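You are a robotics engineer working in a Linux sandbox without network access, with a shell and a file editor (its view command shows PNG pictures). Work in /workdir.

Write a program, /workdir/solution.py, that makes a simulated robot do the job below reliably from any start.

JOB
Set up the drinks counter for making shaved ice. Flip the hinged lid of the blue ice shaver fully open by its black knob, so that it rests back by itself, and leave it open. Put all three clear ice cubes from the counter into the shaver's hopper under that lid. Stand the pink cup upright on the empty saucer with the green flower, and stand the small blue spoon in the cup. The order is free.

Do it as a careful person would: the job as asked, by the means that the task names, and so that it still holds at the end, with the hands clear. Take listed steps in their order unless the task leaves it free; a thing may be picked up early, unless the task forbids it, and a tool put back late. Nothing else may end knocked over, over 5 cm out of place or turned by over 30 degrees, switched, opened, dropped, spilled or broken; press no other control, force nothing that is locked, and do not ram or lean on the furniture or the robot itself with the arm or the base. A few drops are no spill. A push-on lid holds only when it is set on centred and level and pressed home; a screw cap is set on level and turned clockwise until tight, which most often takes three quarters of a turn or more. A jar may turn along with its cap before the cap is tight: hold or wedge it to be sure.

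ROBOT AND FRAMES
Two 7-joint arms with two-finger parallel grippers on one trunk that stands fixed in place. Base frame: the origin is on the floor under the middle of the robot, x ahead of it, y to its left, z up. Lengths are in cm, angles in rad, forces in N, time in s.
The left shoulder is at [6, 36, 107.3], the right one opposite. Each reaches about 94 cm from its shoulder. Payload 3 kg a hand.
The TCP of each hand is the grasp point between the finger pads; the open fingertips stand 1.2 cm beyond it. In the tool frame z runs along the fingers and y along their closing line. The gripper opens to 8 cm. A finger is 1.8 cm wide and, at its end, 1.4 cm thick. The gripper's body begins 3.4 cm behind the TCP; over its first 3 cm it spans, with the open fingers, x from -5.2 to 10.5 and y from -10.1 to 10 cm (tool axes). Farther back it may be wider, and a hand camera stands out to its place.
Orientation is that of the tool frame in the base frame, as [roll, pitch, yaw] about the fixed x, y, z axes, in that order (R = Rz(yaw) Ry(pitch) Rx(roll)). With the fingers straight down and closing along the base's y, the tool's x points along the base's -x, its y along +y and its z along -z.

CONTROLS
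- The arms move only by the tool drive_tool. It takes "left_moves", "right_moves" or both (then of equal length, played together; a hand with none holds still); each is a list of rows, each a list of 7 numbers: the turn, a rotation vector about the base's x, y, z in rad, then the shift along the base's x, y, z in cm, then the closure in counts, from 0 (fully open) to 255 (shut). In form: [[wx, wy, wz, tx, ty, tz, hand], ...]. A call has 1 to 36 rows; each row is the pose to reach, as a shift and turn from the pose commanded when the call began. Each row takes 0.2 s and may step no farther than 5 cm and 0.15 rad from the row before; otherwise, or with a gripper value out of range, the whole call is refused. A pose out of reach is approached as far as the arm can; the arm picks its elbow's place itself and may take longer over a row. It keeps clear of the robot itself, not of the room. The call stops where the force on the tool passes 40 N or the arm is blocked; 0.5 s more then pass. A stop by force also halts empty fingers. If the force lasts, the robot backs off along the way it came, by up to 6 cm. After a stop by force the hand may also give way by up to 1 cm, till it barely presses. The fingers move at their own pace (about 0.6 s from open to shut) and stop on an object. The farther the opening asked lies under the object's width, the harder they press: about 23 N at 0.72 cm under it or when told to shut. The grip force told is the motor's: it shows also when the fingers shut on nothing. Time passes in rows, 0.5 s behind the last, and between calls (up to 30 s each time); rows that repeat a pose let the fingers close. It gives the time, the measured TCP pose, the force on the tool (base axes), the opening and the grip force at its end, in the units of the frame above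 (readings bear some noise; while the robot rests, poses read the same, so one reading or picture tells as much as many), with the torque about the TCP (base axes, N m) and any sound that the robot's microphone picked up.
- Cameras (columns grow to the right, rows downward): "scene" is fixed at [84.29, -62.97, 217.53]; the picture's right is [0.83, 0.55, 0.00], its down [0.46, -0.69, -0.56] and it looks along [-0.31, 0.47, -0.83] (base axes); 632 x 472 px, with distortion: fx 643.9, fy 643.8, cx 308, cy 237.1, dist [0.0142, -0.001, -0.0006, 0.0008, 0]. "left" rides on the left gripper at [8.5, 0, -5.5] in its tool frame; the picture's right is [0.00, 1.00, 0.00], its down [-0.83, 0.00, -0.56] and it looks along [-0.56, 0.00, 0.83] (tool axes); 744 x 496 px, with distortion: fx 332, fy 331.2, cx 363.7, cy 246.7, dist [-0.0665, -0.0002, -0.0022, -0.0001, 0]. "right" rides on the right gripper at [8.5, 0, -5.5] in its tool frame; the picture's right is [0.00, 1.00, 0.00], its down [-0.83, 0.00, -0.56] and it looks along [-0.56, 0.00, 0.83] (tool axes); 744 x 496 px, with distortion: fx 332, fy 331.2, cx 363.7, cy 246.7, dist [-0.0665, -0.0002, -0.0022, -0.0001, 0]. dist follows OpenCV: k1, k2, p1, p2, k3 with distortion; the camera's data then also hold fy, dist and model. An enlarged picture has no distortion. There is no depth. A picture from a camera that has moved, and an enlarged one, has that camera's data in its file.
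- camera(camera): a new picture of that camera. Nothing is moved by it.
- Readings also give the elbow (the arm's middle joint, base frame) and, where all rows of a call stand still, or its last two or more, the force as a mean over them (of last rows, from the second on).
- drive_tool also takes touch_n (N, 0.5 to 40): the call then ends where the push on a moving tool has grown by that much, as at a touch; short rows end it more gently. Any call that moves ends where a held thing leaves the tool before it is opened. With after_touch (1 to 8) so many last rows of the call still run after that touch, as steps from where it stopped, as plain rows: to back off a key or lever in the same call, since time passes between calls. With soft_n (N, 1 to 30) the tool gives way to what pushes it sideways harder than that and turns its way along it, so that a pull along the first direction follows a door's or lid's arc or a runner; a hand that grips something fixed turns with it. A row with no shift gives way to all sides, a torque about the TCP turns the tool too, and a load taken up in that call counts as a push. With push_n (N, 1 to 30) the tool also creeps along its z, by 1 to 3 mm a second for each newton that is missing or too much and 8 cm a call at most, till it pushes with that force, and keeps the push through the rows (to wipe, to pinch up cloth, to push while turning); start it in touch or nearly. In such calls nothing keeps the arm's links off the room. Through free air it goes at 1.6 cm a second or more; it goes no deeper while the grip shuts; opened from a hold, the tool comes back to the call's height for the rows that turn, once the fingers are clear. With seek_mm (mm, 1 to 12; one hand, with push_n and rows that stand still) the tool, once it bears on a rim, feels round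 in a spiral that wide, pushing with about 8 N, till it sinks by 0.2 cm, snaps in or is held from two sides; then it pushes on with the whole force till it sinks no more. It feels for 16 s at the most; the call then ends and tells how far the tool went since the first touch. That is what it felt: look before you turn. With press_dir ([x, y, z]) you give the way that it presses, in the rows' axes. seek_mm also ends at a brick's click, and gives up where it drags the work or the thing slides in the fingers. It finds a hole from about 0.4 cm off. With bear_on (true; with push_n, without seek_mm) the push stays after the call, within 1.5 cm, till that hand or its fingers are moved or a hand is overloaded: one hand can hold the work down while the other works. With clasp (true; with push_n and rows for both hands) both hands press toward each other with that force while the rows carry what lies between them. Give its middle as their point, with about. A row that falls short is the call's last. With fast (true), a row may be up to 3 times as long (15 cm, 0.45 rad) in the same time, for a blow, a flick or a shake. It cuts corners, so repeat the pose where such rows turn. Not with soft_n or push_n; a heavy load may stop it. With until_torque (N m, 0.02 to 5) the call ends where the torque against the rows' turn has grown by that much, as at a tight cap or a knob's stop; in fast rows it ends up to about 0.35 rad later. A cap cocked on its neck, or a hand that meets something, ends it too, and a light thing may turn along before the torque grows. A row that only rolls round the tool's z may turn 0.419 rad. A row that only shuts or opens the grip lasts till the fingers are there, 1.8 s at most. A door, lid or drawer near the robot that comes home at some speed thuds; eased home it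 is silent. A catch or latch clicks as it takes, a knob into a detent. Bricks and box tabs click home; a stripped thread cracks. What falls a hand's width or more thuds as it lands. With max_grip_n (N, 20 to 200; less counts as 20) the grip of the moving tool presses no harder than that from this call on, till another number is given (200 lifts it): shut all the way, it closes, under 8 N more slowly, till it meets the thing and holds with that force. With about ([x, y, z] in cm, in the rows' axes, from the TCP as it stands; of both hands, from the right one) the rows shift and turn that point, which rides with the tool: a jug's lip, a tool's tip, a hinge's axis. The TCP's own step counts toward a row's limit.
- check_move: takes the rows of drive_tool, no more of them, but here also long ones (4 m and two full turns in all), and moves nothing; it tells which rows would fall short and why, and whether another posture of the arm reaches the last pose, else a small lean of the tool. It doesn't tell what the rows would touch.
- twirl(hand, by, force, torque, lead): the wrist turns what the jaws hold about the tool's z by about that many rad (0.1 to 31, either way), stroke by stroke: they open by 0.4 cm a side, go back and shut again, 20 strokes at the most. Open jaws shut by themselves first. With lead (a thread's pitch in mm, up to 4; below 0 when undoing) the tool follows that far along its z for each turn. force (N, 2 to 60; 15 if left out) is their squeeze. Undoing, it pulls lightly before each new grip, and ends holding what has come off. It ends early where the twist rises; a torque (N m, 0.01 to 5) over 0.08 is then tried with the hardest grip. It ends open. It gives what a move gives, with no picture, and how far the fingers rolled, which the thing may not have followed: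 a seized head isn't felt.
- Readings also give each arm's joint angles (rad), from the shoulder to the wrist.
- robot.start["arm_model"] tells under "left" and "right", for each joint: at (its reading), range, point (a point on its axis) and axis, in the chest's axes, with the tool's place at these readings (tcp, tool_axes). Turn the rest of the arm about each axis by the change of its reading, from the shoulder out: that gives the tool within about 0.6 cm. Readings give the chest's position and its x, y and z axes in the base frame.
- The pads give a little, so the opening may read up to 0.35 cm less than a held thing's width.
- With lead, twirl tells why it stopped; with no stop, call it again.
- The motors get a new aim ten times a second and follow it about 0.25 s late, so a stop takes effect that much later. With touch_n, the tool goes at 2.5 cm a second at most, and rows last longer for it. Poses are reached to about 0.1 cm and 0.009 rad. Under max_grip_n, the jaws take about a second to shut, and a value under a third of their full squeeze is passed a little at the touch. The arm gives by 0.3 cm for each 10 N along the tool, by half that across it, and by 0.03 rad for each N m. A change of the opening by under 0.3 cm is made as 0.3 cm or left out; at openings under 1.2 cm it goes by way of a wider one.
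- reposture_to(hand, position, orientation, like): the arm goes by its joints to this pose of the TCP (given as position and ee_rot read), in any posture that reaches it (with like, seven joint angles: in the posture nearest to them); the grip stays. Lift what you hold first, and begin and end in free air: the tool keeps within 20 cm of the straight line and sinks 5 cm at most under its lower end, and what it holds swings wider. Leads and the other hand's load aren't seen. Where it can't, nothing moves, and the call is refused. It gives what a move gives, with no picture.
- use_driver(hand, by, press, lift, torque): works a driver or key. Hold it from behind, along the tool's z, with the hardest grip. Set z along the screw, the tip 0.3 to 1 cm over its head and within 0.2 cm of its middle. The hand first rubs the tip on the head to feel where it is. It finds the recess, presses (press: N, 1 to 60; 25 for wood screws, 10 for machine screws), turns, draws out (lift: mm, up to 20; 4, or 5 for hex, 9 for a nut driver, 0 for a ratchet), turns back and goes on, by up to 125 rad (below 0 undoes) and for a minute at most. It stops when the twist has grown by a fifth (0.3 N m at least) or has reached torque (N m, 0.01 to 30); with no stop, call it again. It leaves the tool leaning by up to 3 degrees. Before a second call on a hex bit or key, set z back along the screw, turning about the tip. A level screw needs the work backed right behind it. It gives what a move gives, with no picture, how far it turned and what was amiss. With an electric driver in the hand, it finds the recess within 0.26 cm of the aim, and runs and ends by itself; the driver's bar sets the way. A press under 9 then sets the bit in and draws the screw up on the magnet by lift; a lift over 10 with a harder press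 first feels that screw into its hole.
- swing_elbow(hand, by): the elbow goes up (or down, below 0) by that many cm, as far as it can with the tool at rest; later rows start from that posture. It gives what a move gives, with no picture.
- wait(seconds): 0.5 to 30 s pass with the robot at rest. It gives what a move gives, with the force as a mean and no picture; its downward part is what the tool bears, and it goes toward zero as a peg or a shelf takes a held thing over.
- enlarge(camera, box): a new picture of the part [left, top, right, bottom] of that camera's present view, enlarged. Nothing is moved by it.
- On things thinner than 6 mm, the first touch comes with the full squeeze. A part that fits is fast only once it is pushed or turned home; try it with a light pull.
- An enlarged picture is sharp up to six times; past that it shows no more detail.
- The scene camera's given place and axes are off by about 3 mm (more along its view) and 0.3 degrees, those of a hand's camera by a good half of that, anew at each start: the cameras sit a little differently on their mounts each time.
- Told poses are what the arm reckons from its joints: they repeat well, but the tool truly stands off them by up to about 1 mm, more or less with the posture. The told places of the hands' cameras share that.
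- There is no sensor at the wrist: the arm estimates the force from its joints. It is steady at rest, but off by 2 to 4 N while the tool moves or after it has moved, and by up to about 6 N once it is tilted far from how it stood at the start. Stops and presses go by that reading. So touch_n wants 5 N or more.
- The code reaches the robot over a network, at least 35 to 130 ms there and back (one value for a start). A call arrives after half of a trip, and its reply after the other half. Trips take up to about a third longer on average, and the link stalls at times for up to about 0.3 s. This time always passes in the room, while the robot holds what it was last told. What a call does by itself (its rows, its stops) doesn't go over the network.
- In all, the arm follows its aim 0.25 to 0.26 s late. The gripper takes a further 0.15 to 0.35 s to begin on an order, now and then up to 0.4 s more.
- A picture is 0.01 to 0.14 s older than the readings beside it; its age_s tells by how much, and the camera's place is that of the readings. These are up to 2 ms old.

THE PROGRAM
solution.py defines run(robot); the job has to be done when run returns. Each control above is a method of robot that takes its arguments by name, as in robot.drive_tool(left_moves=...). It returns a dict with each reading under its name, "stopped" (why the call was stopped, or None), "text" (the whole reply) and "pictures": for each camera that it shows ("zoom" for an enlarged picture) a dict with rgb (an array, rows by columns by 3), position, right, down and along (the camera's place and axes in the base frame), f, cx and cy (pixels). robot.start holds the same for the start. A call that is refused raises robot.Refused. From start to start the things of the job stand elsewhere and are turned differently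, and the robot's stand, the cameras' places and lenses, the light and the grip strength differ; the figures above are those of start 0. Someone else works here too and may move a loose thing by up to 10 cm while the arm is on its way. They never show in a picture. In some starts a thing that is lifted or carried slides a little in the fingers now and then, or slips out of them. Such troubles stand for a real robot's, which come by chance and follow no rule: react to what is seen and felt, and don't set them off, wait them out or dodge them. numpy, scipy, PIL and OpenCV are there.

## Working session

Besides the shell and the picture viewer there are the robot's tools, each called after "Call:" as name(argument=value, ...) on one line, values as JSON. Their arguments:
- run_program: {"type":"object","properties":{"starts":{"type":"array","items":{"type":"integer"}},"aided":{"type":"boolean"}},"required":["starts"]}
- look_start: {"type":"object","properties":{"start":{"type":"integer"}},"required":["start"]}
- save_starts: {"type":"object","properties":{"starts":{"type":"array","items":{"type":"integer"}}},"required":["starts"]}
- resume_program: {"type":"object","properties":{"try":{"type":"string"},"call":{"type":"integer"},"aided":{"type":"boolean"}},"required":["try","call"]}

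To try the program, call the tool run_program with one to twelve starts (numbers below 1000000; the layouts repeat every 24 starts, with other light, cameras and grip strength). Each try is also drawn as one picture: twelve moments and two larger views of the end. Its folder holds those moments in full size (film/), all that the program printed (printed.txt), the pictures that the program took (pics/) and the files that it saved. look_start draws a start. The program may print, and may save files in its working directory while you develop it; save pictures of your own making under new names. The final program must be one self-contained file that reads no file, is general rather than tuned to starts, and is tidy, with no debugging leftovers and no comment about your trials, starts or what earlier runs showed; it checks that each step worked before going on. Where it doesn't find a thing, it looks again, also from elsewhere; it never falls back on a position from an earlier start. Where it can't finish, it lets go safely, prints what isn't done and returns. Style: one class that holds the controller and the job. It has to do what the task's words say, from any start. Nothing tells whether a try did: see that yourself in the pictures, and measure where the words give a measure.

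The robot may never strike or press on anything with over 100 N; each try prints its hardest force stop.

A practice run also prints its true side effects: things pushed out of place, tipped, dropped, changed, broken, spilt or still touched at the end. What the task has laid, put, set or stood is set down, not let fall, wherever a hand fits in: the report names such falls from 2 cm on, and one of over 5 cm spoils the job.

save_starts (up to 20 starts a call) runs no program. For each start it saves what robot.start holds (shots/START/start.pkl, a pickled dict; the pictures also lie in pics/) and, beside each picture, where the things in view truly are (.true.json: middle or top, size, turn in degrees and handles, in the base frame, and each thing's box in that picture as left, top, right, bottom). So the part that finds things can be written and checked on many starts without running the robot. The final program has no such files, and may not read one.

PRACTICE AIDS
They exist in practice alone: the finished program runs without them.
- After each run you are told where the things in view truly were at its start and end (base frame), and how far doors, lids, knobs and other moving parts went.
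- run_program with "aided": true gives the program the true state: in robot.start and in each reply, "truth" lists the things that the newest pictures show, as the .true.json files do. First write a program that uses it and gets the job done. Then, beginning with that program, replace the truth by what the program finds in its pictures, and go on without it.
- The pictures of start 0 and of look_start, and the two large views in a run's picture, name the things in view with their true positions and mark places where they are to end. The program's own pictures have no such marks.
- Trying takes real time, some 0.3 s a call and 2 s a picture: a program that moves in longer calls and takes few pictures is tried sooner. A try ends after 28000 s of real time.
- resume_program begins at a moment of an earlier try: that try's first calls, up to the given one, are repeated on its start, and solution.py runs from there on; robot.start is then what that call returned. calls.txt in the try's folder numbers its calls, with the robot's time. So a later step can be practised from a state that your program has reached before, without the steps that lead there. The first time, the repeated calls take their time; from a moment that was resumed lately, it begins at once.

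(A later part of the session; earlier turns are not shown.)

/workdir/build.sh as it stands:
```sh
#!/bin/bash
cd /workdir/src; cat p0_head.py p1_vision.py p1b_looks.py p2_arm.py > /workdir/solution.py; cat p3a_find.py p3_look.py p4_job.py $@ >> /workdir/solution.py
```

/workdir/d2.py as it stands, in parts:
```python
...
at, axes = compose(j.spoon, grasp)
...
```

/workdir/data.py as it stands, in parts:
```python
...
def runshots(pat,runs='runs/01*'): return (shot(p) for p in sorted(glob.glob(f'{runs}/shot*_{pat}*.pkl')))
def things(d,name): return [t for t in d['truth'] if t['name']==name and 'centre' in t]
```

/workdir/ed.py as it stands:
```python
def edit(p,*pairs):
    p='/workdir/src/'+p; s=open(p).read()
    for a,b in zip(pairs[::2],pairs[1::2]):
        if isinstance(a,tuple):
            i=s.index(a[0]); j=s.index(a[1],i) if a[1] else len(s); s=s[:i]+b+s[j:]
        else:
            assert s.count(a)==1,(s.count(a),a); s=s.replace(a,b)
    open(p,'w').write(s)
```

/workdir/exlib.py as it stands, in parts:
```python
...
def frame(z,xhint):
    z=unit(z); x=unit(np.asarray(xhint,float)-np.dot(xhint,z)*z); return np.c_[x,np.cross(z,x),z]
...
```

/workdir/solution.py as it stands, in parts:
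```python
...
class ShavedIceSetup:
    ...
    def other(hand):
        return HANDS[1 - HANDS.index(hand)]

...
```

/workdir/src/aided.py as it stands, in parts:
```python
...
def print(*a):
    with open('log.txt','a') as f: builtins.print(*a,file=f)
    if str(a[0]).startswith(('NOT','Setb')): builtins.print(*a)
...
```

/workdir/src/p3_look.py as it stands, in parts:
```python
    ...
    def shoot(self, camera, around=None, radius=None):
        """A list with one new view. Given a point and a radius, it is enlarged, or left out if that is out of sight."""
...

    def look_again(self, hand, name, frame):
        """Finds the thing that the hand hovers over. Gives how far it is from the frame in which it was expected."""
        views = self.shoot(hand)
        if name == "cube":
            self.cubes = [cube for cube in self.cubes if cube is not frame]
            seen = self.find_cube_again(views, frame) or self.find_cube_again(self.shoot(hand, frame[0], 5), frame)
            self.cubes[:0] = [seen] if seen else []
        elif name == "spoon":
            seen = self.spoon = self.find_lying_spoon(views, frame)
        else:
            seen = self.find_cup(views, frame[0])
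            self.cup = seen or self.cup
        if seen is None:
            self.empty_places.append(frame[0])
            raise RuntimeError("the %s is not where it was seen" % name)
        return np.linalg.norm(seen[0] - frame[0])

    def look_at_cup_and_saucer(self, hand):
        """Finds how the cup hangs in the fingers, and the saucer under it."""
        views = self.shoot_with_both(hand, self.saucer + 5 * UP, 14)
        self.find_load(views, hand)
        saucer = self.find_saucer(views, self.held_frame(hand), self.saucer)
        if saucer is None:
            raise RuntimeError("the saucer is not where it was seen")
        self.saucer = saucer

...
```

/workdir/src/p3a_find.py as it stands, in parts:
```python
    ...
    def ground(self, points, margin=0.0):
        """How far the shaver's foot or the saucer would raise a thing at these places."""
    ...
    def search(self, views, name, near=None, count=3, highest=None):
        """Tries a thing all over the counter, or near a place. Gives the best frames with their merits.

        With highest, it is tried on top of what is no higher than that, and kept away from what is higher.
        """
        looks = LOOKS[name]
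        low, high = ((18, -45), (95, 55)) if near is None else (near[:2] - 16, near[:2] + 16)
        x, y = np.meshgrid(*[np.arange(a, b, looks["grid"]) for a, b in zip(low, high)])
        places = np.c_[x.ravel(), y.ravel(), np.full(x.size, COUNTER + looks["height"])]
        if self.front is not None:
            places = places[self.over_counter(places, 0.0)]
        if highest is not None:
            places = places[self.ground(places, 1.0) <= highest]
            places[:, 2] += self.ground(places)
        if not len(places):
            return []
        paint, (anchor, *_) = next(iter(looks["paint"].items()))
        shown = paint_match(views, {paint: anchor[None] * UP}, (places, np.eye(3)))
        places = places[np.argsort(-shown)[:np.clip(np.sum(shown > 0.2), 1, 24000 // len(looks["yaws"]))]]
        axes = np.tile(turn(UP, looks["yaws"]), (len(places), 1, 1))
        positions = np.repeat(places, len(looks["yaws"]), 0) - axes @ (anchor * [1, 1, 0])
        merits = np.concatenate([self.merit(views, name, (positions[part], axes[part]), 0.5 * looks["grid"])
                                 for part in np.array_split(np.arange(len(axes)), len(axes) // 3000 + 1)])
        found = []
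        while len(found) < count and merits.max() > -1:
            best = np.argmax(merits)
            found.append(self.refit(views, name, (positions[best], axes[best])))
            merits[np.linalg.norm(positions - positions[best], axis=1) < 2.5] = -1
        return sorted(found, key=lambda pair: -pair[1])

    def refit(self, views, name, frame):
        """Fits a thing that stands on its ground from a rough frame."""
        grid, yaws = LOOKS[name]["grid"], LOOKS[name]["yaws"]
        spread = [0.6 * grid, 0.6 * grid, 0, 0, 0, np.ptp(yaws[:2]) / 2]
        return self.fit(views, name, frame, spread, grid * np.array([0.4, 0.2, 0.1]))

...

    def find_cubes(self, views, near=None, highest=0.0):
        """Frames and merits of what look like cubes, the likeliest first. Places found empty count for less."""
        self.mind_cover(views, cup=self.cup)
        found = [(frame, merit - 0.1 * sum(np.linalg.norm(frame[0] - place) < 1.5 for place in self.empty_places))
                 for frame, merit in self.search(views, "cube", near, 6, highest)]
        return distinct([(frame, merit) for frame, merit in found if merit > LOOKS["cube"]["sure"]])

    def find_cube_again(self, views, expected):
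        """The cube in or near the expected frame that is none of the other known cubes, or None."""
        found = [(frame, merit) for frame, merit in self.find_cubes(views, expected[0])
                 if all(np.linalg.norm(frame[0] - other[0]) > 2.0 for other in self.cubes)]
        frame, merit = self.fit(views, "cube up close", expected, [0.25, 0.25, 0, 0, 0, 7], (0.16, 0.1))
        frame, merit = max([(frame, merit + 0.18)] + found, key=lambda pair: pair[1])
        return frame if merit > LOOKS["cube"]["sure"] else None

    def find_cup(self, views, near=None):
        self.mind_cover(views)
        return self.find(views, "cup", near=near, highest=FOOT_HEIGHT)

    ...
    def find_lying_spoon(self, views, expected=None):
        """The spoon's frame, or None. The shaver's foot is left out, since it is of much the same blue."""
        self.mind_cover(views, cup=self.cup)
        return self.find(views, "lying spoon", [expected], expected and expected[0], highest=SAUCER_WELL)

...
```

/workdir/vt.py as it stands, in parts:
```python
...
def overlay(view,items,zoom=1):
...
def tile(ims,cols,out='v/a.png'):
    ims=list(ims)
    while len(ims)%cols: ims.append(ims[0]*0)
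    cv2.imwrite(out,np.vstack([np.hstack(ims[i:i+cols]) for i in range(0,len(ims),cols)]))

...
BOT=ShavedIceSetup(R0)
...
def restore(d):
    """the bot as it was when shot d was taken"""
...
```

View /workdir/v/a.png

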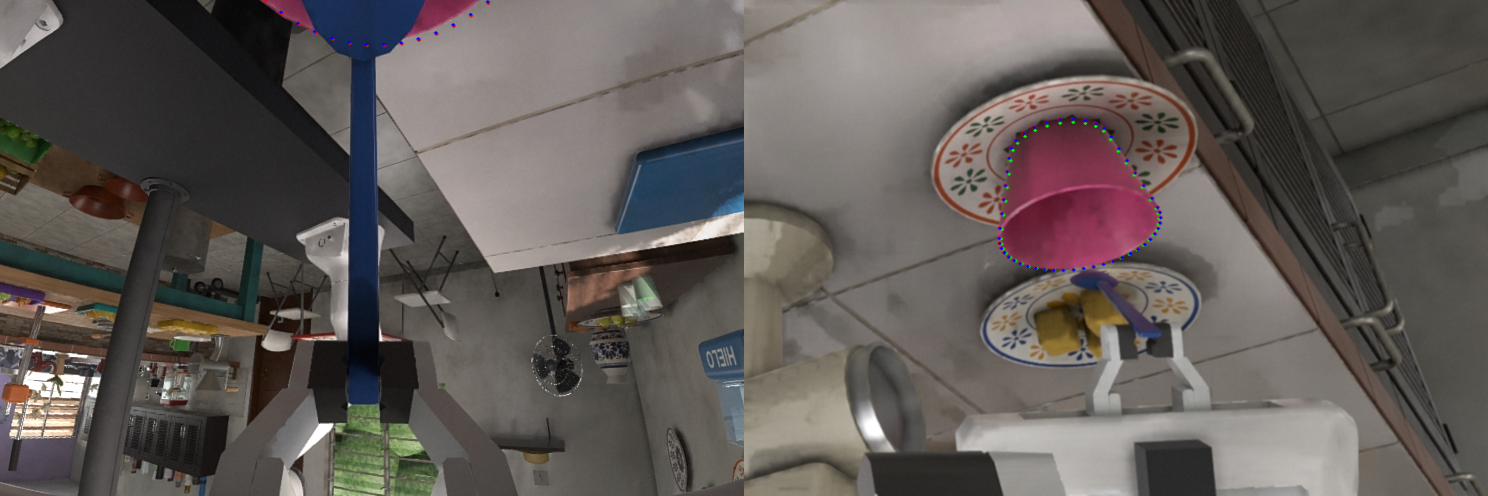

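```bash
cd /workdir && cat > t30.py <<'EOF'
from vt import *
ims=[]
for d in list(runshots('look_again*','runs/020_start118'))[2:4]:
    v=restore(d); b=BOT; print(d['t'],d['camera'],[(c[0],np.degrees(np.arctan2(c[1][1,0],c[1][0,0]))) for c in b.cubes],[(t['centre'],t['yaw']) for t in things(d,'ice cube')],d['poses'][d['camera']],d['widths'])
    ims.append(overlay(v,[('cube',f,(0,255,0)) for f in b.cubes],1))
tile(ims,2)
EOF
rm -f v/a.png; python3 t30.py; grep -n "15[0-9]\.[0-9] s\|16[0-9]\.[0-9] s" runs/020_start118/calls.txt
```

```text
154.9 left [(array([81.26, 14.01, 91.3 ]), np.float64(24.4563306765304))] [([79.1, -13.4, 111.7], 150.0), ([81.0, 13.9, 91.3], 116.0), ([75.2, -13.8, 111.8], -97.0)] (array([78.02, 11.58, 98.38]), array([[ 0.68,  0.62,  0.4 ],
       [ 0.54, -0.78,  0.31],
       [ 0.5 ,  0.  , -0.87]])) {'left': 5.0, 'right': 1.48}
202.5 left [(array([81.3, 14. , 91.3]), np.float64(22.74406375502059))] [([79.1, -13.4, 111.7], 150.0), ([81.1, 13.9, 91.3], 117.0), ([75.2, -13.8, 111.8], -97.0)] (array([78.  , 11.62, 98.41]), array([[ 0.69,  0.6 ,  0.4 ],
       [ 0.52, -0.8 ,  0.3 ],
       [ 0.5 , -0.  , -0.87]])) {'left': 4.95, 'right': 1.48}
76:76 152.2 s reposture_to
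77:77 153.6 s reposture_to
78:78 154.9 s reposture_to
79:79 155.0 s camera
80:80 156.5 s reposture_to
81:81 160.8 s drive_tool
82:82 162.5 s drive_tool
83:83 163.6 s drive_tool
84:84 166.0 s drive_tool
85:85 168.3 s reposture_to
```

View /workdir/v/a.png

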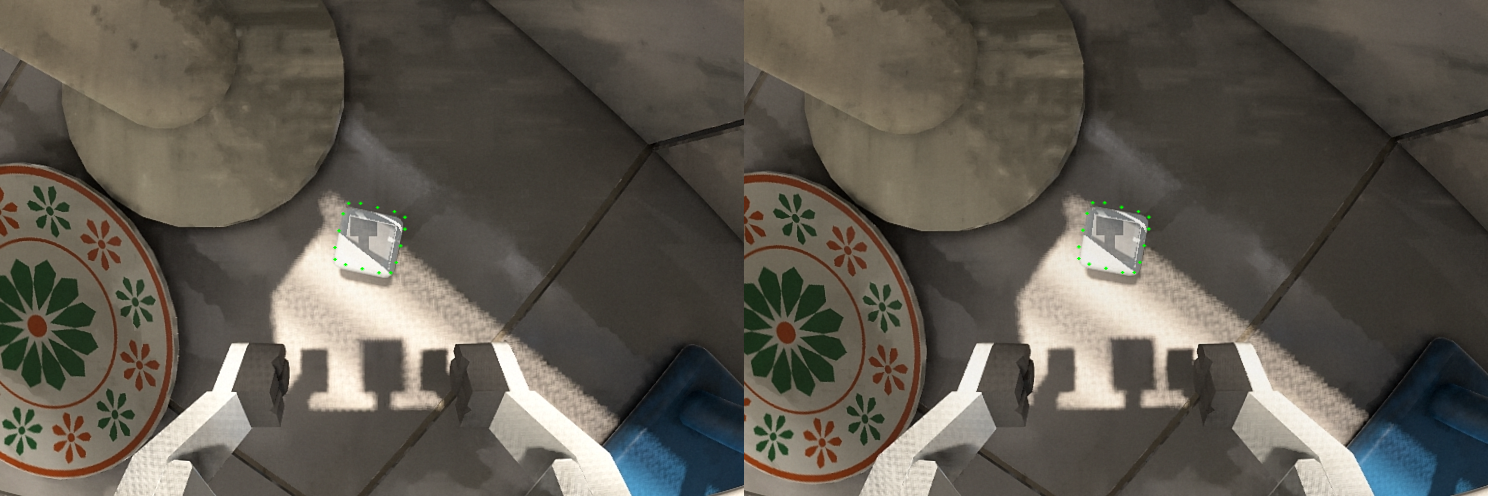

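```bash
cd /workdir && cat > e3.py <<'EOF'
from ed import edit
edit('p3a_find.py', '''            found.append(self.refit(views, name, (positions[best], axes[best])))
''', '''            frame, merit = self.refit(views, name, (positions[best], axes[best]))
            left_its_ground = highest is not None and np.ptp(self.ground(np.array([frame[0], positions[best]]))) > 0
            found.append((frame, merit - 0.2 * left_its_ground))
''',
'''frame, merit - 0.1 * sum(np.linalg.norm(frame[0] - place) < 1.5 for place in self.empty_places))''',
'''frame, merit - 0.1 * self.misses_at(frame[0]))''',
'''    def find_cubes(self''', '''    def misses_at(self, place):
        """How often the eye or the fingers have found nothing at this place."""
        return sum(np.linalg.norm(place - other) < 1.5 for other in self.empty_places)

    def find_cubes(self''')
edit('p3_look.py', ('    def look_again(', '    def look_at_cup_and_saucer('), '''    def look_again(self, hand, name, frame):
        """Finds the thing that the hand hovers over. Gives how far it is from the frame in which it was expected.

        Glare may hide it from this hand. Then enlarged pictures from both hands are tried, and if the
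        survey that follows a miss shows the thing in the same place again, the fingers go by that.
        """
        self.cubes = [cube for cube in self.cubes if cube is not frame]
        find = {"cube": self.find_cube_again, "spoon": self.find_lying_spoon,
                "cup": lambda views, expected: self.find_cup(views, expected[0])}[name]
        radius = 5 if name == "cube" else 10
        seen = (find(self.shoot(hand), frame) or find(self.shoot(hand, frame[0], radius), frame)
                or find(self.shoot(self.other(hand), frame[0], 2 * radius), frame))
        if seen is None and not self.misses_at(frame[0]):
            self.empty_places.append(frame[0])
            raise RuntimeError("the %s is not where it was seen" % name)
        if name == "cube":
            self.cubes.insert(0, seen or frame)
        else:
            setattr(self, name, seen or frame)
        return np.linalg.norm(seen[0] - frame[0]) if seen else 0.0

''')
EOF
python3 e3.py; ./build.sh; python3 lint.py;  awk 'length>120' solution.py; grep -n "def take" -A20 solution.py; cat > t37.py <<'EOF'
from vt import *
d=list(runshots('look_again*','runs/020_start110'))[-1]; v=restore(d); b=BOT
print(b.find_lying_spoon([],b.spoon), b.find_cup([],b.cup[0]), b.find_cube_again([],(np.array([50,0,91.3]),np.eye(3))))
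ds=list(runshots('look_at_spoon*','runs/020_start115'))[:2]
views=[restore(d) for d in ds]; b=BOT
print([b.find_cup(views,b.cup[0])[0] for k in range(12)])
EOF
python3 t37.py
```

```text
unused ['__init__']
no doc ['__init__', 'run', 'passable', 'edge']
[(28669, 549)]
1205:    def take(self, name, plan_grasp, widths, shape, feel_counter=False):
1206-        """Goes to a thing, looks where it is now, grips it and lifts it. Gives the hand that holds it.
1207-
1208-        plan_grasp gives a plan with the thing's frame, the grasp in it, the opening and where the fingers close.
1209-        """
1210-        plan = plan_grasp()
1211-        for _ in range(5):
1212-            hand, _, _ = self.begin(plan, plan and plan["opening"])
1213-            moved = self.look_again(hand, name, plan["frame"])
1214-            seen_from, plan = self.aim[hand][0], plan_grasp()
1215-            if plan and plan["hand"] == hand and moved < 2 and np.linalg.norm(plan["positions"][0] - seen_from) < 6:
1216-                break
1217-        else:
1218-            raise RuntimeError("the %s does not stay where it was seen" % name)
1219-        hand, positions, axes = self.begin(plan, plan["opening"])
1220-        grasp = plan["closes"]
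1221-        if feel_counter:
1222-            self.move(hand, positions[1:grasp], axes[1:grasp], 1.5, touch_n=8)
1223-            self.glide(hand, positions[grasp] - 0.5 * UP, axes[grasp], 0.2, touch_n=5)
1224-            touched = self.pose(hand)[0][2] - positions[grasp][2]
1225-            if touched > 0.3:
None None None
[array([44.  , 24.94, 91.  ]), array([44.  , 24.94, 91.  ]), array([44.01, 24.93, 91.  ]), array([44.  , 24.93, 91.  ]), array([44.  , 24.94, 91.  ]), array([44.  , 24.94, 91.  ]), array([44.  , 24.94, 91.  ]), array([44.  , 24.94, 91.  ]), array([44.01, 24.93, 91.  ]), array([44.01, 24.93, 91.  ]), array([43.99, 24.95, 91.  ]), array([44.02, 25.01, 91.  ])]
```

```bash
cd /workdir && ./build.sh aided.py && du -sh runs && df -h /workdir | tail -1
```

```text
4.0G	runs
/dev/vda        252G  5.5G   76G   7% /
```

Call:
run_program(starts=[110,120,121,122,123,124,125,126,127,128,129,130], aided=true)

```text
start 110: the program ran to its end; ended at 307 s after 171 calls; force stops 0; side effects: none; picture: runs/021_start110/film.png
truly, at the start (base frame, cm): ice shaver lid middle [54.8, -3.0, 116.5], turned to -0.0 degrees (shut 0.0, open 110.0); ice cube middle [54.8, 20.5, 91.3], turned -96.0 degrees; ice cube middle [35.4, 19.8, 91.3], turned -49.0 degrees; ice cube middle [64.6, 9.7, 91.3], turned -141.0 degrees; sundae cup middle [51.6, -18.9, 93.3], turned 172.0 degrees; talavera saucer middle [43.4, 35.0, 91.0], turned 113.0 degrees; enamel spoon middle [39.1, 11.3, 90.2], turned -173.0 degrees; sundae cup top [51.6, -18.9, 90.4], turned 172.0 degrees; ice shaver crank middle [55.0, -13.5, 114.4], turned to 0.0 degrees (shut 0.0, open 360.0); rotary grater crank middle [65.8, 35.0, 110.9], turned to 0.0 degrees (shut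 0.0, open 360.0); ice shaver middle [55.0, -3.0, 103.0], turned -90.0 degrees
truly, at the end (base frame, cm): ice shaver lid middle [62.8, -3.0, 121.9], turned to 109.2 degrees (shut 0.0, open 110.0); ice cube middle [52.3, -3.0, 111.8], turned 156.0 degrees; ice shaver hopper top [55.0, -3.0, 110.4], turned -90.0 degrees; ice cube middle [55.7, -3.7, 114.3], turned -115.0 degrees; ice cube middle [56.2, -2.9, 111.7], turned -119.0 degrees; sundae cup middle [43.4, 35.0, 94.3], turned 145.0 degrees; talavera saucer middle [43.4, 35.0, 91.0], turned 113.0 degrees; enamel spoon middle [41.0, 35.0, 95.9], turned 0.0 degrees; sundae cup top [43.4, 35.0, 91.4], turned 145.0 degrees; ice shaver crank middle [55.0, -13.5, 114.4], turned to 0.0 degrees (shut 0.0, open 360.0)
truly, parts that move: ice shaver lid turns from 0 (shut) to 110 (open) degrees: -0 at the start, -0 to 109.2 on the way, 109.2 at the end; ice shaver crank turns from 0 (shut) to 360 (open) degrees: 0 at the start, 0 to 0 on the way, 0 at the end; rotary grater crank turns from 0 (shut) to 360 (open) degrees: 0 at the start, 0 to 0 on the way, 0 at the end; fourth drinks drawer slides from 0 (shut) to 340 (open) mm: 0 at the start, 0 to 0 on the way, 0 at the end; third drinks drawer slides from 0 (shut) to 340 (open) mm: 0 at the start, 0 to 0 on the way, 0 at the end

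start 120: the program ran to its end; ended at 287 s after 161 calls; force stops 0; side effects: none; picture: runs/021_start120/film.png
truly, at the start (base frame, cm): ice shaver lid middle [59.8, -8.0, 116.5], turned to -0.0 degrees (shut 0.0, open 110.0); ice cube middle [56.7, 13.6, 91.3], turned 16.0 degrees; ice cube middle [35.1, 10.2, 91.3], turned 40.0 degrees; ice cube middle [34.2, 15.9, 91.3], turned 2.0 degrees; sundae cup middle [54.6, -24.4, 93.3], turned -172.0 degrees; talavera saucer middle [48.5, 30.0, 91.0], turned 112.0 degrees; enamel spoon middle [37.3, -8.2, 90.2], turned 38.0 degrees; sundae cup top [54.6, -24.4, 90.4], turned -172.0 degrees; ice shaver crank middle [60.0, -18.5, 114.4], turned to 0.0 degrees (shut 0.0, open 360.0); rotary grater crank middle [70.9, 30.0, 110.9], turned to 0.0 degrees (shut 0.0, open 360.0)
truly, at the end (base frame, cm): ice shaver lid middle [67.8, -8.0, 121.9], turned to 110.0 degrees (shut 0.0, open 110.0); ice cube middle [62.3, -8.7, 114.5], turned 74.0 degrees; ice shaver hopper top [60.0, -8.0, 110.4], turned -90.0 degrees; ice cube middle [60.6, -8.2, 111.8], turned 66.0 degrees; ice cube middle [63.4, -9.9, 111.8], turned 86.0 degrees; sundae cup middle [48.4, 29.8, 94.3], turned -143.0 degrees; talavera saucer middle [48.5, 30.0, 91.0], turned 112.0 degrees; enamel spoon middle [46.0, 29.9, 95.9], turned 1.0 degrees; sundae cup top [48.4, 29.8, 91.4], turned -143.0 degrees; ice shaver crank middle [60.0, -18.5, 114.4], turned to 0.0 degrees (shut 0.0, open 360.0)
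truly, parts that move: ice shaver lid turns from 0 (shut) to 110 (open) degrees: -0 at the start, -0 to 110 on the way, 110 at the end; ice shaver crank turns from 0 (shut) to 360 (open) degrees: 0 at the start, 0 to 0 on the way, 0 at the end; rotary grater crank turns from 0 (shut) to 360 (open) degrees: 0 at the start, 0 to 0 on the way, 0 at the end; fourth drinks drawer slides from 0 (shut) to 340 (open) mm: 0 at the start, 0 to 0 on the way, 0 at the end; street window left first slat turns from 0 (shut) to 88 (open) degrees: 0 at the start, 0 to 0 on the way, 0 at the end; third drinks drawer slides from 0 (shut) to 340 (open) mm: 0 at the start, 0 to 0 on the way, 0 at the end

start 121: the program ran to its end; ended at 277 s after 154 calls; force stops 0; side effects: none; picture: runs/021_start121/film.png
truly, at the start (base frame, cm): ice shaver lid middle [74.5, -3.0, 116.5], turned to -0.0 degrees (shut 0.0, open 110.0); ice cube middle [60.2, 17.4, 91.3], turned 169.0 degrees; ice cube middle [39.8, 15.8, 91.3], turned 167.0 degrees; ice cube middle [85.1, 14.1, 91.3], turned -109.0 degrees; sundae cup middle [40.7, -17.5, 93.3], turned 25.0 degrees; talavera saucer middle [44.8, 27.9, 91.0], turned 176.0 degrees; enamel spoon middle [44.7, 3.4, 90.2], turned -50.0 degrees; sundae cup top [40.7, -17.5, 90.4], turned 25.0 degrees
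truly, at the end (base frame, cm): ice shaver lid middle [82.5, -3.0, 121.9], turned to 110.0 degrees (shut 0.0, open 110.0); ice cube middle [73.2, -3.4, 114.3], turned 175.0 degrees; ice shaver hopper top [74.7, -2.9, 110.4], turned -90.0 degrees; ice cube middle [72.7, -2.5, 111.7], turned 136.0 degrees; ice cube middle [76.9, -3.7, 111.7], turned -97.0 degrees; sundae cup middle [44.9, 28.1, 94.3], turned 22.0 degrees; talavera saucer middle [44.8, 27.9, 91.0], turned 176.0 degrees; enamel spoon middle [42.6, 28.7, 95.9], turned -15.0 degrees; sundae cup top [44.9, 28.1, 91.4], turned 22.0 degrees
truly, parts that move: ice shaver lid turns from 0 (shut) to 110 (open) degrees: -0 at the start, -0 to 110 on the way, 110 at the end; ice shaver crank turns from 0 (shut) to 360 (open) degrees: -0 at the start, -0 to -0 on the way, 0 at the end; rotary grater crank turns from 0 (shut) to 360 (open) degrees: -0 at the start, -0 to -0 on the way, -0 at the end; street window right first slat turns from 0 (shut) to 88 (open) degrees: 0 at the start, 0 to 0 on the way, 0 at the end; fourth drinks drawer slides from 0 (shut) to 340 (open) mm: 0 at the start, 0 to 0 on the way, 0 at the end; third drinks drawer slides from 0 (shut) to 340 (open) mm: 0 at the start, 0 to 0 on the way, 0 at the end

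start 122: the program ran to its end; ended at 277 s after 155 calls; force stops 0; side effects: none; picture: runs/021_start122/film.png
truly, at the start (base frame, cm): ice shaver lid middle [69.5, -8.0, 116.5], turned to -0.0 degrees (shut 0.0, open 110.0); ice cube middle [66.5, 19.6, 91.3], turned 33.0 degrees; ice shaver hopper top [69.7, -8.0, 110.4], turned -90.0 degrees; ice cube middle [37.0, 2.2, 91.3], turned -101.0 degrees; ice cube middle [56.5, 32.9, 91.3], turned -124.0 degrees; sundae cup middle [38.6, -23.7, 93.3], turned -171.0 degrees; talavera saucer middle [43.7, 27.3, 91.0], turned 7.0 degrees; enamel spoon middle [49.9, -4.0, 90.2], turned 70.0 degrees; sundae cup top [38.6, -23.7, 90.4], turned -171.0 degrees; ice shaver crank middle [69.7, -18.5, 114.4], turned to -0.0 degrees (shut 0.0, open 360.0)
truly, at the end (base frame, cm): ice shaver lid middle [77.5, -8.0, 121.9], turned to 110.0 degrees (shut 0.0, open 110.0); ice cube middle [68.7, -4.9, 111.8], turned -16.0 degrees; ice shaver hopper top [69.7, -8.0, 110.4], turned -90.0 degrees; ice cube middle [71.5, -7.9, 111.7], turned -83.0 degrees; ice cube middle [71.5, -11.0, 111.8], turned -85.0 degrees; sundae cup middle [43.8, 27.2, 94.3], turned -172.0 degrees; talavera saucer middle [43.7, 27.3, 91.0], turned 7.0 degrees; enamel spoon middle [46.2, 27.4, 95.9], turned -177.0 degrees; sundae cup top [43.8, 27.2, 91.4], turned -172.0 degrees
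truly, parts that move: ice shaver lid turns from 0 (shut) to 110 (open) degrees: -0 at the start, -0 to 110 on the way, 110 at the end; ice shaver crank turns from 0 (shut) to 360 (open) degrees: -0 at the start, -0 to -0 on the way, 0 at the end; street window right first slat turns from 0 (shut) to 88 (open) degrees: 0 at the start, 0 to 0 on the way, 0 at the end; rotary grater crank turns from 0 (shut) to 360 (open) degrees: -0 at the start, -0 to -0 on the way, -0 at the end; street window left first slat turns from 0 (shut) to 88 (open) degrees: 0 at the start, 0 to 0 on the way, 0 at the end; fourth drinks drawer slides from 0 (shut) to 340 (open) mm: 0 at the start, 0 to 0 on the way, 0 at the end; third drinks drawer slides from 0 (shut) to 340 (open) mm: 0 at the start, 0 to 0 on the way, 0 at the end

start 123: the program ran to its end; ended at 277 s after 161 calls; force stops 0; side effects: none; picture: runs/021_start123/film.png
truly, at the start (base frame, cm): ice shaver lid middle [74.1, -3.0, 116.5], turned to -0.0 degrees (shut 0.0, open 110.0); ice cube middle [38.3, 2.4, 91.3], turned 173.0 degrees; ice shaver hopper top [74.3, -3.0, 110.4], turned -90.0 degrees; ice cube middle [69.6, 20.2, 91.3], turned -85.0 degrees; ice cube middle [64.8, 12.4, 91.3], turned 14.0 degrees; sundae cup middle [55.6, -4.5, 93.3], turned 69.0 degrees; talavera saucer middle [44.3, 24.0, 91.0], turned -101.0 degrees; enamel spoon middle [38.0, -8.2, 90.2], turned -160.0 degrees; sundae cup top [55.6, -4.5, 90.4], turned 69.0 degrees
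truly, at the end (base frame, cm): ice shaver lid middle [82.1, -3.0, 121.9], turned to 110.0 degrees (shut 0.0, open 110.0); ice cube middle [73.3, -5.5, 111.7], turned -105.0 degrees; ice cube middle [76.9, -3.8, 111.7], turned -21.0 degrees; ice cube middle [73.6, -2.1, 111.7], turned 174.0 degrees; sundae cup middle [44.1, 23.8, 94.3], turned 72.0 degrees; talavera saucer middle [44.3, 24.0, 91.0], turned -101.0 degrees; enamel spoon middle [43.9, 26.2, 96.0], turned -88.0 degrees; sundae cup top [44.1, 23.8, 91.4], turned 72.0 degrees
truly, parts that move: ice shaver lid turns from 0 (shut) to 110 (open) degrees: -0 at the start, -0 to 110 on the way, 110 at the end; ice shaver crank turns from 0 (shut) to 360 (open) degrees: -0 at the start, -0 to -0 on the way, -0 at the end; rotary grater crank turns from 0 (shut) to 360 (open) degrees: 0 at the start, 0 to 0 on the way, 0 at the end; street window right first slat turns from 0 (shut) to 88 (open) degrees: 0 at the start, 0 to 0 on the way, 0 at the end; street window left lever turns from -44 (shut) to 44 (open) degrees: -44 at the start, -44 to -44 on the way, -44 at the end; street window left first slat turns from 0 (shut) to 88 (open) degrees: 0 at the start, 0 to 0 on the way, 0 at the end; street window right second slat turns from 0 (shut) to 88 (open) degrees: 0 at the start, 0 to 0 on the way, 0 at the end; fourth drinks drawer slides from 0 (shut) to 340 (open) mm: 0 at the start, 0 to 0 on the way, 0 at the end

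start 124: the program ran to its end; ended at 273 s after 161 calls; force stops 0; side effects: none; picture: runs/021_start124/film.png
truly, at the start (base frame, cm): ice shaver lid middle [64.8, -8.0, 116.5], turned to -0.0 degrees (shut 0.0, open 110.0); ice cube middle [51.3, -2.8, 91.3], turned 20.0 degrees; ice shaver hopper top [65.0, -8.0, 110.4], turned -90.0 degrees; ice cube middle [52.2, 9.0, 91.3], turned -105.0 degrees; ice cube middle [81.4, 9.0, 91.3], turned -17.0 degrees; sundae cup middle [42.9, -23.8, 93.3], turned 132.0 degrees; talavera saucer middle [53.5, 30.0, 91.0], turned 112.0 degrees; enamel spoon middle [41.4, -0.2, 90.2], turned -124.0 degrees; sundae cup top [42.9, -23.8, 90.4], turned 132.0 degrees
truly, at the end (base frame, cm): ice shaver lid middle [72.8, -8.0, 121.9], turned to 109.5 degrees (shut 0.0, open 110.0); ice cube middle [65.3, -8.4, 111.8], turned -163.0 degrees; ice shaver hopper top [65.1, -8.0, 110.4], turned -90.0 degrees; ice cube middle [68.0, -8.7, 114.4], turned -102.0 degrees; ice cube middle [68.4, -9.3, 111.7], turned -15.0 degrees; sundae cup middle [53.3, 29.8, 94.3], turned 169.0 degrees; talavera saucer middle [53.5, 30.0, 91.0], turned 112.0 degrees; enamel spoon middle [50.9, 29.8, 95.9], turned 0.0 degrees; sundae cup top [53.3, 29.8, 91.4], turned 169.0 degrees
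truly, parts that move: ice shaver lid turns from 0 (shut) to 110 (open) degrees: -0 at the start, -0 to 109.5 on the way, 109.5 at the end; ice shaver crank turns from 0 (shut) to 360 (open) degrees: 0 at the start, 0 to 0 on the way, -0 at the end; rotary grater crank turns from 0 (shut) to 360 (open) degrees: 0 at the start, 0 to 0 on the way, 0 at the end; fourth drinks drawer slides from 0 (shut) to 340 (open) mm: 0 at the start, 0 to 0 on the way, 0 at the end; third drinks drawer slides from 0 (shut) to 340 (open) mm: 0 at the start, 0 to 0 on the way, 0 at the end

start 125: the program ran to its end; ended at 317 s after 179 calls; force stops 0; side effects: none; picture: runs/021_start125/film.png
truly, at the start (base frame, cm): ice shaver lid middle [54.8, -13.0, 116.5], turned to -0.0 degrees (shut 0.0, open 110.0); ice cube middle [50.3, -0.7, 91.3], turned 26.0 degrees; ice cube middle [58.9, 3.4, 91.3], turned 64.0 degrees; ice cube middle [63.0, 12.5, 91.3], turned 85.0 degrees; sundae cup middle [32.3, -25.1, 93.3], turned -4.0 degrees; talavera saucer middle [43.5, 25.0, 91.0], turned 112.0 degrees; enamel spoon middle [38.2, 4.2, 90.2], turned 166.0 degrees; sundae cup top [32.3, -25.1, 90.4], turned -4.0 degrees; rotary grater crank middle [65.9, 25.0, 110.9], turned to 0.0 degrees (shut 0.0, open 360.0); rotary grater middle [57.5, 25.0, 102.7], turned -90.0 degrees; ice shaver crank middle [55.0, -23.5, 114.4], turned to 0.0 degrees (shut 0.0, open 360.0); ice shaver middle [55.0, -13.0, 103.0], turned -90.0 degrees
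truly, at the end (base frame, cm): ice shaver lid middle [62.8, -13.0, 121.9], turned to 109.5 degrees (shut 0.0, open 110.0); ice cube middle [53.4, -12.5, 111.7], turned 77.0 degrees; ice shaver hopper top [55.0, -13.0, 110.4], turned -90.0 degrees; ice cube middle [52.6, -12.9, 114.3], turned 164.0 degrees; ice cube middle [57.3, -13.8, 111.8], turned 156.0 degrees; sundae cup middle [43.3, 25.1, 94.3], turned 26.0 degrees; talavera saucer middle [43.5, 25.0, 91.0], turned 112.0 degrees; enamel spoon middle [41.0, 25.3, 95.9], turned -4.0 degrees; sundae cup top [43.3, 25.1, 91.4], turned 26.0 degrees; ice shaver crank middle [55.0, -23.5, 114.4], turned to 0.0 degrees (shut 0.0, open 360.0)
truly, parts that move: ice shaver lid turns from 0 (shut) to 110 (open) degrees: -0 at the start, -0 to 109.7 on the way, 109.5 at the end; rotary grater crank turns from 0 (shut) to 360 (open) degrees: 0 at the start, 0 to 0 on the way, 0 at the end; ice shaver crank turns from 0 (shut) to 360 (open) degrees: 0 at the start, 0 to 0 on the way, 0 at the end; street window left first slat turns from 0 (shut) to 88 (open) degrees: 0 at the start, 0 to 0 on the way, 0 at the end; street window right first slat turns from 0 (shut) to 88 (open) degrees: 0 at the start, 0 to 0 on the way, 0 at the end; street window right second slat turns from 0 (shut) to 88 (open) degrees: 0 at the start, 0 to 0 on the way, 0 at the end; fourth drinks drawer slides from 0 (shut) to 340 (open) mm: 0 at the start, 0 to 0 on the way, 0 at the end; third drinks drawer slides from 0 (shut) to 340 (open) mm: 0 at the start, 0 to 0 on the way, 0 at the end

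start 126: the program ran to its end; ended at 335 s after 176 calls; force stops 0; side effects: none; picture: runs/021_start126/film.png
truly, at the start (base frame, cm): ice shaver lid middle [64.8, -8.0, 116.5], turned to -0.0 degrees (shut 0.0, open 110.0); ice cube middle [53.6, 15.6, 91.3], turned -176.0 degrees; ice shaver hopper top [65.0, -8.0, 110.4], turned -90.0 degrees; ice cube middle [65.2, 13.7, 91.3], turned 141.0 degrees; ice cube middle [48.1, 6.7, 91.3], turned -63.0 degrees; sundae cup middle [57.7, -23.6, 93.3], turned 89.0 degrees; talavera saucer middle [53.5, 30.0, 91.0], turned 112.0 degrees; enamel spoon middle [43.4, -13.7, 90.2], turned -177.0 degrees; sundae cup top [57.7, -23.6, 90.4], turned 89.0 degrees
truly, at the end (base frame, cm): ice shaver lid middle [72.9, -8.0, 121.9], turned to 109.6 degrees (shut 0.0, open 110.0); ice cube middle [62.6, -8.6, 114.3], turned 88.0 degrees; ice shaver hopper top [65.1, -8.0, 110.4], turned -90.0 degrees; ice cube middle [67.8, -9.8, 111.8], turned -119.0 degrees; ice cube middle [63.1, -7.5, 111.7], turned 159.0 degrees; sundae cup middle [53.3, 29.9, 94.3], turned 122.0 degrees; talavera saucer middle [53.5, 30.0, 91.0], turned 112.0 degrees; enamel spoon middle [51.0, 30.7, 95.9], turned -14.0 degrees; sundae cup top [53.3, 29.9, 91.4], turned 122.0 degrees
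truly, parts that move: ice shaver lid turns from 0 (shut) to 110 (open) degrees: -0 at the start, -0 to 109.6 on the way, 109.6 at the end; ice shaver crank turns from 0 (shut) to 360 (open) degrees: 0 at the start, 0 to 0 on the way, 0 at the end; rotary grater crank turns from 0 (shut) to 360 (open) degrees: 0 at the start, 0 to 0 on the way, 0 at the end; street window right first slat turns from 0 (shut) to 88 (open) degrees: 0 at the start, 0 to 0 on the way, 0 at the end; street window right second slat turns from 0 (shut) to 88 (open) degrees: 0 at the start, 0 to 0 on the way, 0 at the end; fourth drinks drawer slides from 0 (shut) to 340 (open) mm: 0 at the start, 0 to 0 on the way, 0 at the end; street window left first slat turns from 0 (shut) to 88 (open) degrees: 0 at the start, 0 to 0 on the way, 0 at the end; third drinks drawer slides from 0 (shut) to 340 (open) mm: 0 at the start, 0 to 0 on the way, 0 at the end

start 127: the program ran to its end; ended at 279 s after 152 calls; force stops 0; side effects: none; picture: runs/021_start127/film.png
truly, at the start (base frame, cm): ice shaver lid middle [59.8, -8.0, 116.5], turned to -0.0 degrees (shut 0.0, open 110.0); ice cube middle [45.3, 13.3, 91.3], turned -72.0 degrees; ice cube middle [64.3, 7.3, 91.3], turned -89.0 degrees; ice cube middle [37.4, 6.8, 91.3], turned -127.0 degrees; sundae cup middle [48.0, -25.1, 93.3], turned -18.0 degrees; talavera saucer middle [41.5, 29.1, 91.0], turned 165.0 degrees; enamel spoon middle [37.1, -9.5, 90.2], turned -7.0 degrees; sundae cup top [48.0, -25.1, 90.4], turned -18.0 degrees; ice shaver crank middle [60.0, -18.5, 114.4], turned to 0.0 degrees (shut 0.0, open 360.0)
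truly, at the end (base frame, cm): ice shaver lid middle [67.7, -8.0, 121.9], turned to 109.1 degrees (shut 0.0, open 110.0); ice cube middle [56.6, -8.1, 111.8], turned -24.0 degrees; ice shaver hopper top [60.0, -8.0, 110.4], turned -90.0 degrees; ice cube middle [63.1, -9.5, 111.8], turned 32.0 degrees; ice cube middle [60.4, -7.1, 111.7], turned -49.0 degrees; sundae cup middle [41.3, 29.1, 94.3], turned -17.0 degrees; talavera saucer middle [41.5, 29.1, 91.0], turned 165.0 degrees; enamel spoon middle [38.9, 29.6, 96.0], turned 0.0 degrees; sundae cup top [41.3, 29.1, 91.4], turned -17.0 degrees; ice shaver crank middle [60.0, -18.5, 114.4], turned to 0.0 degrees (shut 0.0, open 360.0)
truly, parts that move: ice shaver lid turns from 0 (shut) to 110 (open) degrees: -0 at the start, -0 to 109.3 on the way, 109.1 at the end; ice shaver crank turns from 0 (shut) to 360 (open) degrees: 0 at the start, 0 to 0 on the way, 0 at the end; rotary grater crank turns from 0 (shut) to 360 (open) degrees: 0 at the start, 0 to 0 on the way, 0 at the end; street window right first slat turns from 0 (shut) to 88 (open) degrees: 0 at the start, 0 to 0 on the way, 0 at the end; street window left lever turns from -44 (shut) to 44 (open) degrees: -44 at the start, -44 to -44 on the way, -44 at the end; street window right second slat turns from 0 (shut) to 88 (open) degrees: 0 at the start, 0 to 0 on the way, 0 at the end; fourth drinks drawer slides from 0 (shut) to 340 (open) mm: 0 at the start, 0 to 0 on the way, 0 at the end; third drinks drawer slides from 0 (shut) to 340 (open) mm: 0 at the start, 0 to 0 on the way, 0 at the end

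start 128: the program ran to its end; ended at 316 s after 175 calls; force stops 0; side effects: ice cube was let fall 2 cm into its place; picture: runs/021_start128/film.png
truly, at the start (base frame, cm): ice shaver lid middle [68.4, -3.0, 116.5], turned to -0.0 degrees (shut 0.0, open 110.0); ice cube middle [53.9, 6.4, 91.3], turned 178.0 degrees; ice cube middle [40.8, 16.5, 91.3], turned -68.0 degrees; ice cube middle [78.8, 23.8, 91.3], turned 36.0 degrees; sundae cup middle [52.1, -18.4, 93.3], turned -85.0 degrees; talavera saucer middle [47.4, 33.0, 91.0], turned -120.0 degrees; enamel spoon middle [65.3, -20.0, 90.2], turned -130.0 degrees; sundae cup top [52.1, -18.4, 90.4], turned -85.0 degrees; ice shaver crank middle [68.6, -13.5, 114.4], turned to -0.0 degrees (shut 0.0, open 360.0)
truly, at the end (base frame, cm): ice shaver lid middle [76.4, -3.0, 121.9], turned to 110.0 degrees (shut 0.0, open 110.0); ice cube middle [66.9, -3.5, 111.7], turned -180.0 degrees; ice shaver hopper top [68.6, -3.0, 110.4], turned -90.0 degrees; ice cube middle [70.7, -3.7, 111.7], turned -93.0 degrees; ice cube middle [70.7, -3.0, 114.3], turned -17.0 degrees; sundae cup middle [47.5, 33.0, 94.3], turned -88.0 degrees; talavera saucer middle [47.4, 33.0, 91.0], turned -120.0 degrees; enamel spoon middle [45.1, 33.1, 96.0], turned -1.0 degrees; sundae cup top [47.5, 33.0, 91.4], turned -88.0 degrees
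truly, parts that move: ice shaver lid turns from 0 (shut) to 110 (open) degrees: -0 at the start, -0 to 110 on the way, 110 at the end; ice shaver crank turns from 0 (shut) to 360 (open) degrees: -0 at the start, -0 to -0 on the way, 0 at the end; street window right first slat turns from 0 (shut) to 88 (open) degrees: 0 at the start, 0 to 0 on the way, 0 at the end; rotary grater crank turns from 0 (shut) to 360 (open) degrees: 0 at the start, 0 to 0 on the way, 0 at the end; street window left first slat turns from 0 (shut) to 88 (open) degrees: 0 at the start, 0 to 0 on the way, 0 at the end; street window left lever turns from -44 (shut) to 44 (open) degrees: -44 at the start, -44 to -44 on the way, -44 at the end; street window right second slat turns from 0 (shut) to 88 (open) degrees: 0 at the start, 0 to 0 on the way, 0 at the end; fourth drinks drawer slides from 0 (shut) to 340 (open) mm: 0 at the start, 0 to 0 on the way, 0 at the end

start 129: the program ran to its end; ended at 308 s after 169 calls; force stops 0; side effects: none; picture: runs/021_start129/film.png
truly, at the start (base frame, cm): ice shaver lid middle [59.8, -8.0, 116.5], turned to -0.0 degrees (shut 0.0, open 110.0); ice cube middle [45.7, 7.5, 91.3], turned -114.0 degrees; ice cube middle [43.4, 15.1, 91.3], turned -28.0 degrees; ice cube middle [60.6, 14.0, 91.3], turned 126.0 degrees; sundae cup middle [41.5, -22.8, 93.3], turned 70.0 degrees; talavera saucer middle [48.5, 30.0, 91.0], turned 112.0 degrees; enamel spoon middle [40.2, -6.1, 90.2], turned -169.0 degrees; sundae cup top [41.5, -22.8, 90.4], turned 70.0 degrees; ice shaver crank middle [60.0, -18.5, 114.4], turned to 0.0 degrees (shut 0.0, open 360.0)
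truly, at the end (base frame, cm): ice shaver lid middle [67.8, -8.0, 121.9], turned to 110.0 degrees (shut 0.0, open 110.0); ice cube middle [60.3, -7.5, 111.7], turned -36.0 degrees; ice shaver hopper top [60.0, -8.0, 110.4], turned -90.0 degrees; ice cube middle [57.1, -8.1, 111.8], turned -76.0 degrees; ice cube middle [62.1, -9.7, 111.8], turned 53.0 degrees; sundae cup middle [48.0, 30.0, 94.3], turned 73.0 degrees; talavera saucer middle [48.5, 30.0, 91.0], turned 112.0 degrees; enamel spoon middle [46.3, 31.6, 95.9], turned -45.0 degrees; sundae cup top [48.0, 30.0, 91.4], turned 73.0 degrees; ice shaver crank middle [60.0, -18.5, 114.4], turned to -0.0 degrees (shut 0.0, open 360.0)
truly, parts that move: ice shaver lid turns from 0 (shut) to 110 (open) degrees: -0 at the start, -0 to 110 on the way, 110 at the end; ice shaver crank turns from 0 (shut) to 360 (open) degrees: 0 at the start, 0 to 0 on the way, -0 at the end; rotary grater crank turns from 0 (shut) to 360 (open) degrees: 0 at the start, 0 to 0 on the way, 0 at the end; street window right first slat turns from 0 (shut) to 88 (open) degrees: 0 at the start, 0 to 0 on the way, 0 at the end; street window right second slat turns from 0 (shut) to 88 (open) degrees: 0 at the start, 0 to 0 on the way, 0 at the end; fourth drinks drawer slides from 0 (shut) to 340 (open) mm: 0 at the start, 0 to 0 on the way, 0 at the end; third drinks drawer slides from 0 (shut) to 340 (open) mm: 0 at the start, 0 to 0 on the way, 0 at the end

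start 130: the program ran to its end; ended at 273 s after 154 calls; force stops 0; side effects: none; picture: runs/021_start130/film.png
truly, at the start (base frame, cm): ice shaver lid middle [59.8, -13.0, 116.5], turned to -0.0 degrees (shut 0.0, open 110.0); ice cube middle [57.8, 8.5, 91.3], turned -88.0 degrees; ice cube middle [37.2, 2.7, 91.3], turned 44.0 degrees; ice cube middle [70.2, 9.0, 91.3], turned -111.0 degrees; sundae cup middle [47.0, -31.2, 93.3], turned -172.0 degrees; talavera saucer middle [40.1, 22.3, 91.0], turned -151.0 degrees; enamel spoon middle [36.2, -17.8, 90.2], turned 68.0 degrees; sundae cup top [47.0, -31.2, 90.4], turned -172.0 degrees; ice shaver crank middle [60.0, -23.5, 114.4], turned to 0.0 degrees (shut 0.0, open 360.0); ice shaver middle [60.0, -13.0, 103.0], turned -90.0 degrees; rotary grater crank middle [70.9, 25.0, 110.9], turned to 0.0 degrees (shut 0.0, open 360.0)
truly, at the end (base frame, cm): ice shaver lid middle [67.8, -13.0, 121.9], turned to 109.7 degrees (shut 0.0, open 110.0); ice cube middle [57.5, -13.0, 111.7], turned 171.0 degrees; ice shaver hopper top [60.0, -13.0, 110.4], turned -90.0 degrees; ice cube middle [60.6, -13.4, 111.7], turned 172.0 degrees; ice cube middle [63.1, -14.4, 111.8], turned 82.0 degrees; sundae cup middle [40.0, 22.4, 94.3], turned -179.0 degrees; talavera saucer middle [40.1, 22.3, 91.0], turned -151.0 degrees; enamel spoon middle [38.1, 20.8, 95.9], turned 43.0 degrees; sundae cup top [40.0, 22.4, 91.4], turned -179.0 degrees; ice shaver crank middle [60.0, -23.5, 114.4], turned to 0.0 degrees (shut 0.0, open 360.0)
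truly, parts that move: ice shaver lid turns from 0 (shut) to 110 (open) degrees: -0 at the start, -0 to 109.7 on the way, 109.7 at the end; ice shaver crank turns from 0 (shut) to 360 (open) degrees: 0 at the start, 0 to 0 on the way, 0 at the end; rotary grater crank turns from 0 (shut) to 360 (open) degrees: 0 at the start, 0 to 0 on the way, 0 at the end; street window right first slat turns from 0 (shut) to 88 (open) degrees: 0 at the start, 0 to 0 on the way, 0 at the end; fourth drinks drawer slides from 0 (shut) to 340 (open) mm: 0 at the start, 0 to 0 on the way, 0 at the end; third drinks drawer slides from 0 (shut) to 340 (open) mm: 0 at the start, 0 to 0 on the way, 0 at the end
```

```bash
cd /workdir && ./build.sh && python3 lint.py; grep -nE "Logged|truth|pickle|open\(" solution.py; wc -l solution.py; md5sum solution.py; ls runs | tail -5
```

```text
unused ['__init__']
no doc ['__init__', 'run', 'passable', 'edge']
[(28669, 549)]
1340:    def lid_is_open(self):
1350:        if LID_STAYS - 8 <= self.lid and not self.lid_is_open():
1353:        if not self.lid_is_open():
1668:        return [("the lid is fully open", self.lid_is_open(), self.open_lid),
1729 solution.py
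cf5ec6ac33b6ae8f3fa2e49bef57440f  solution.py
021_start126
021_start127
021_start128
021_start129
021_start130
```

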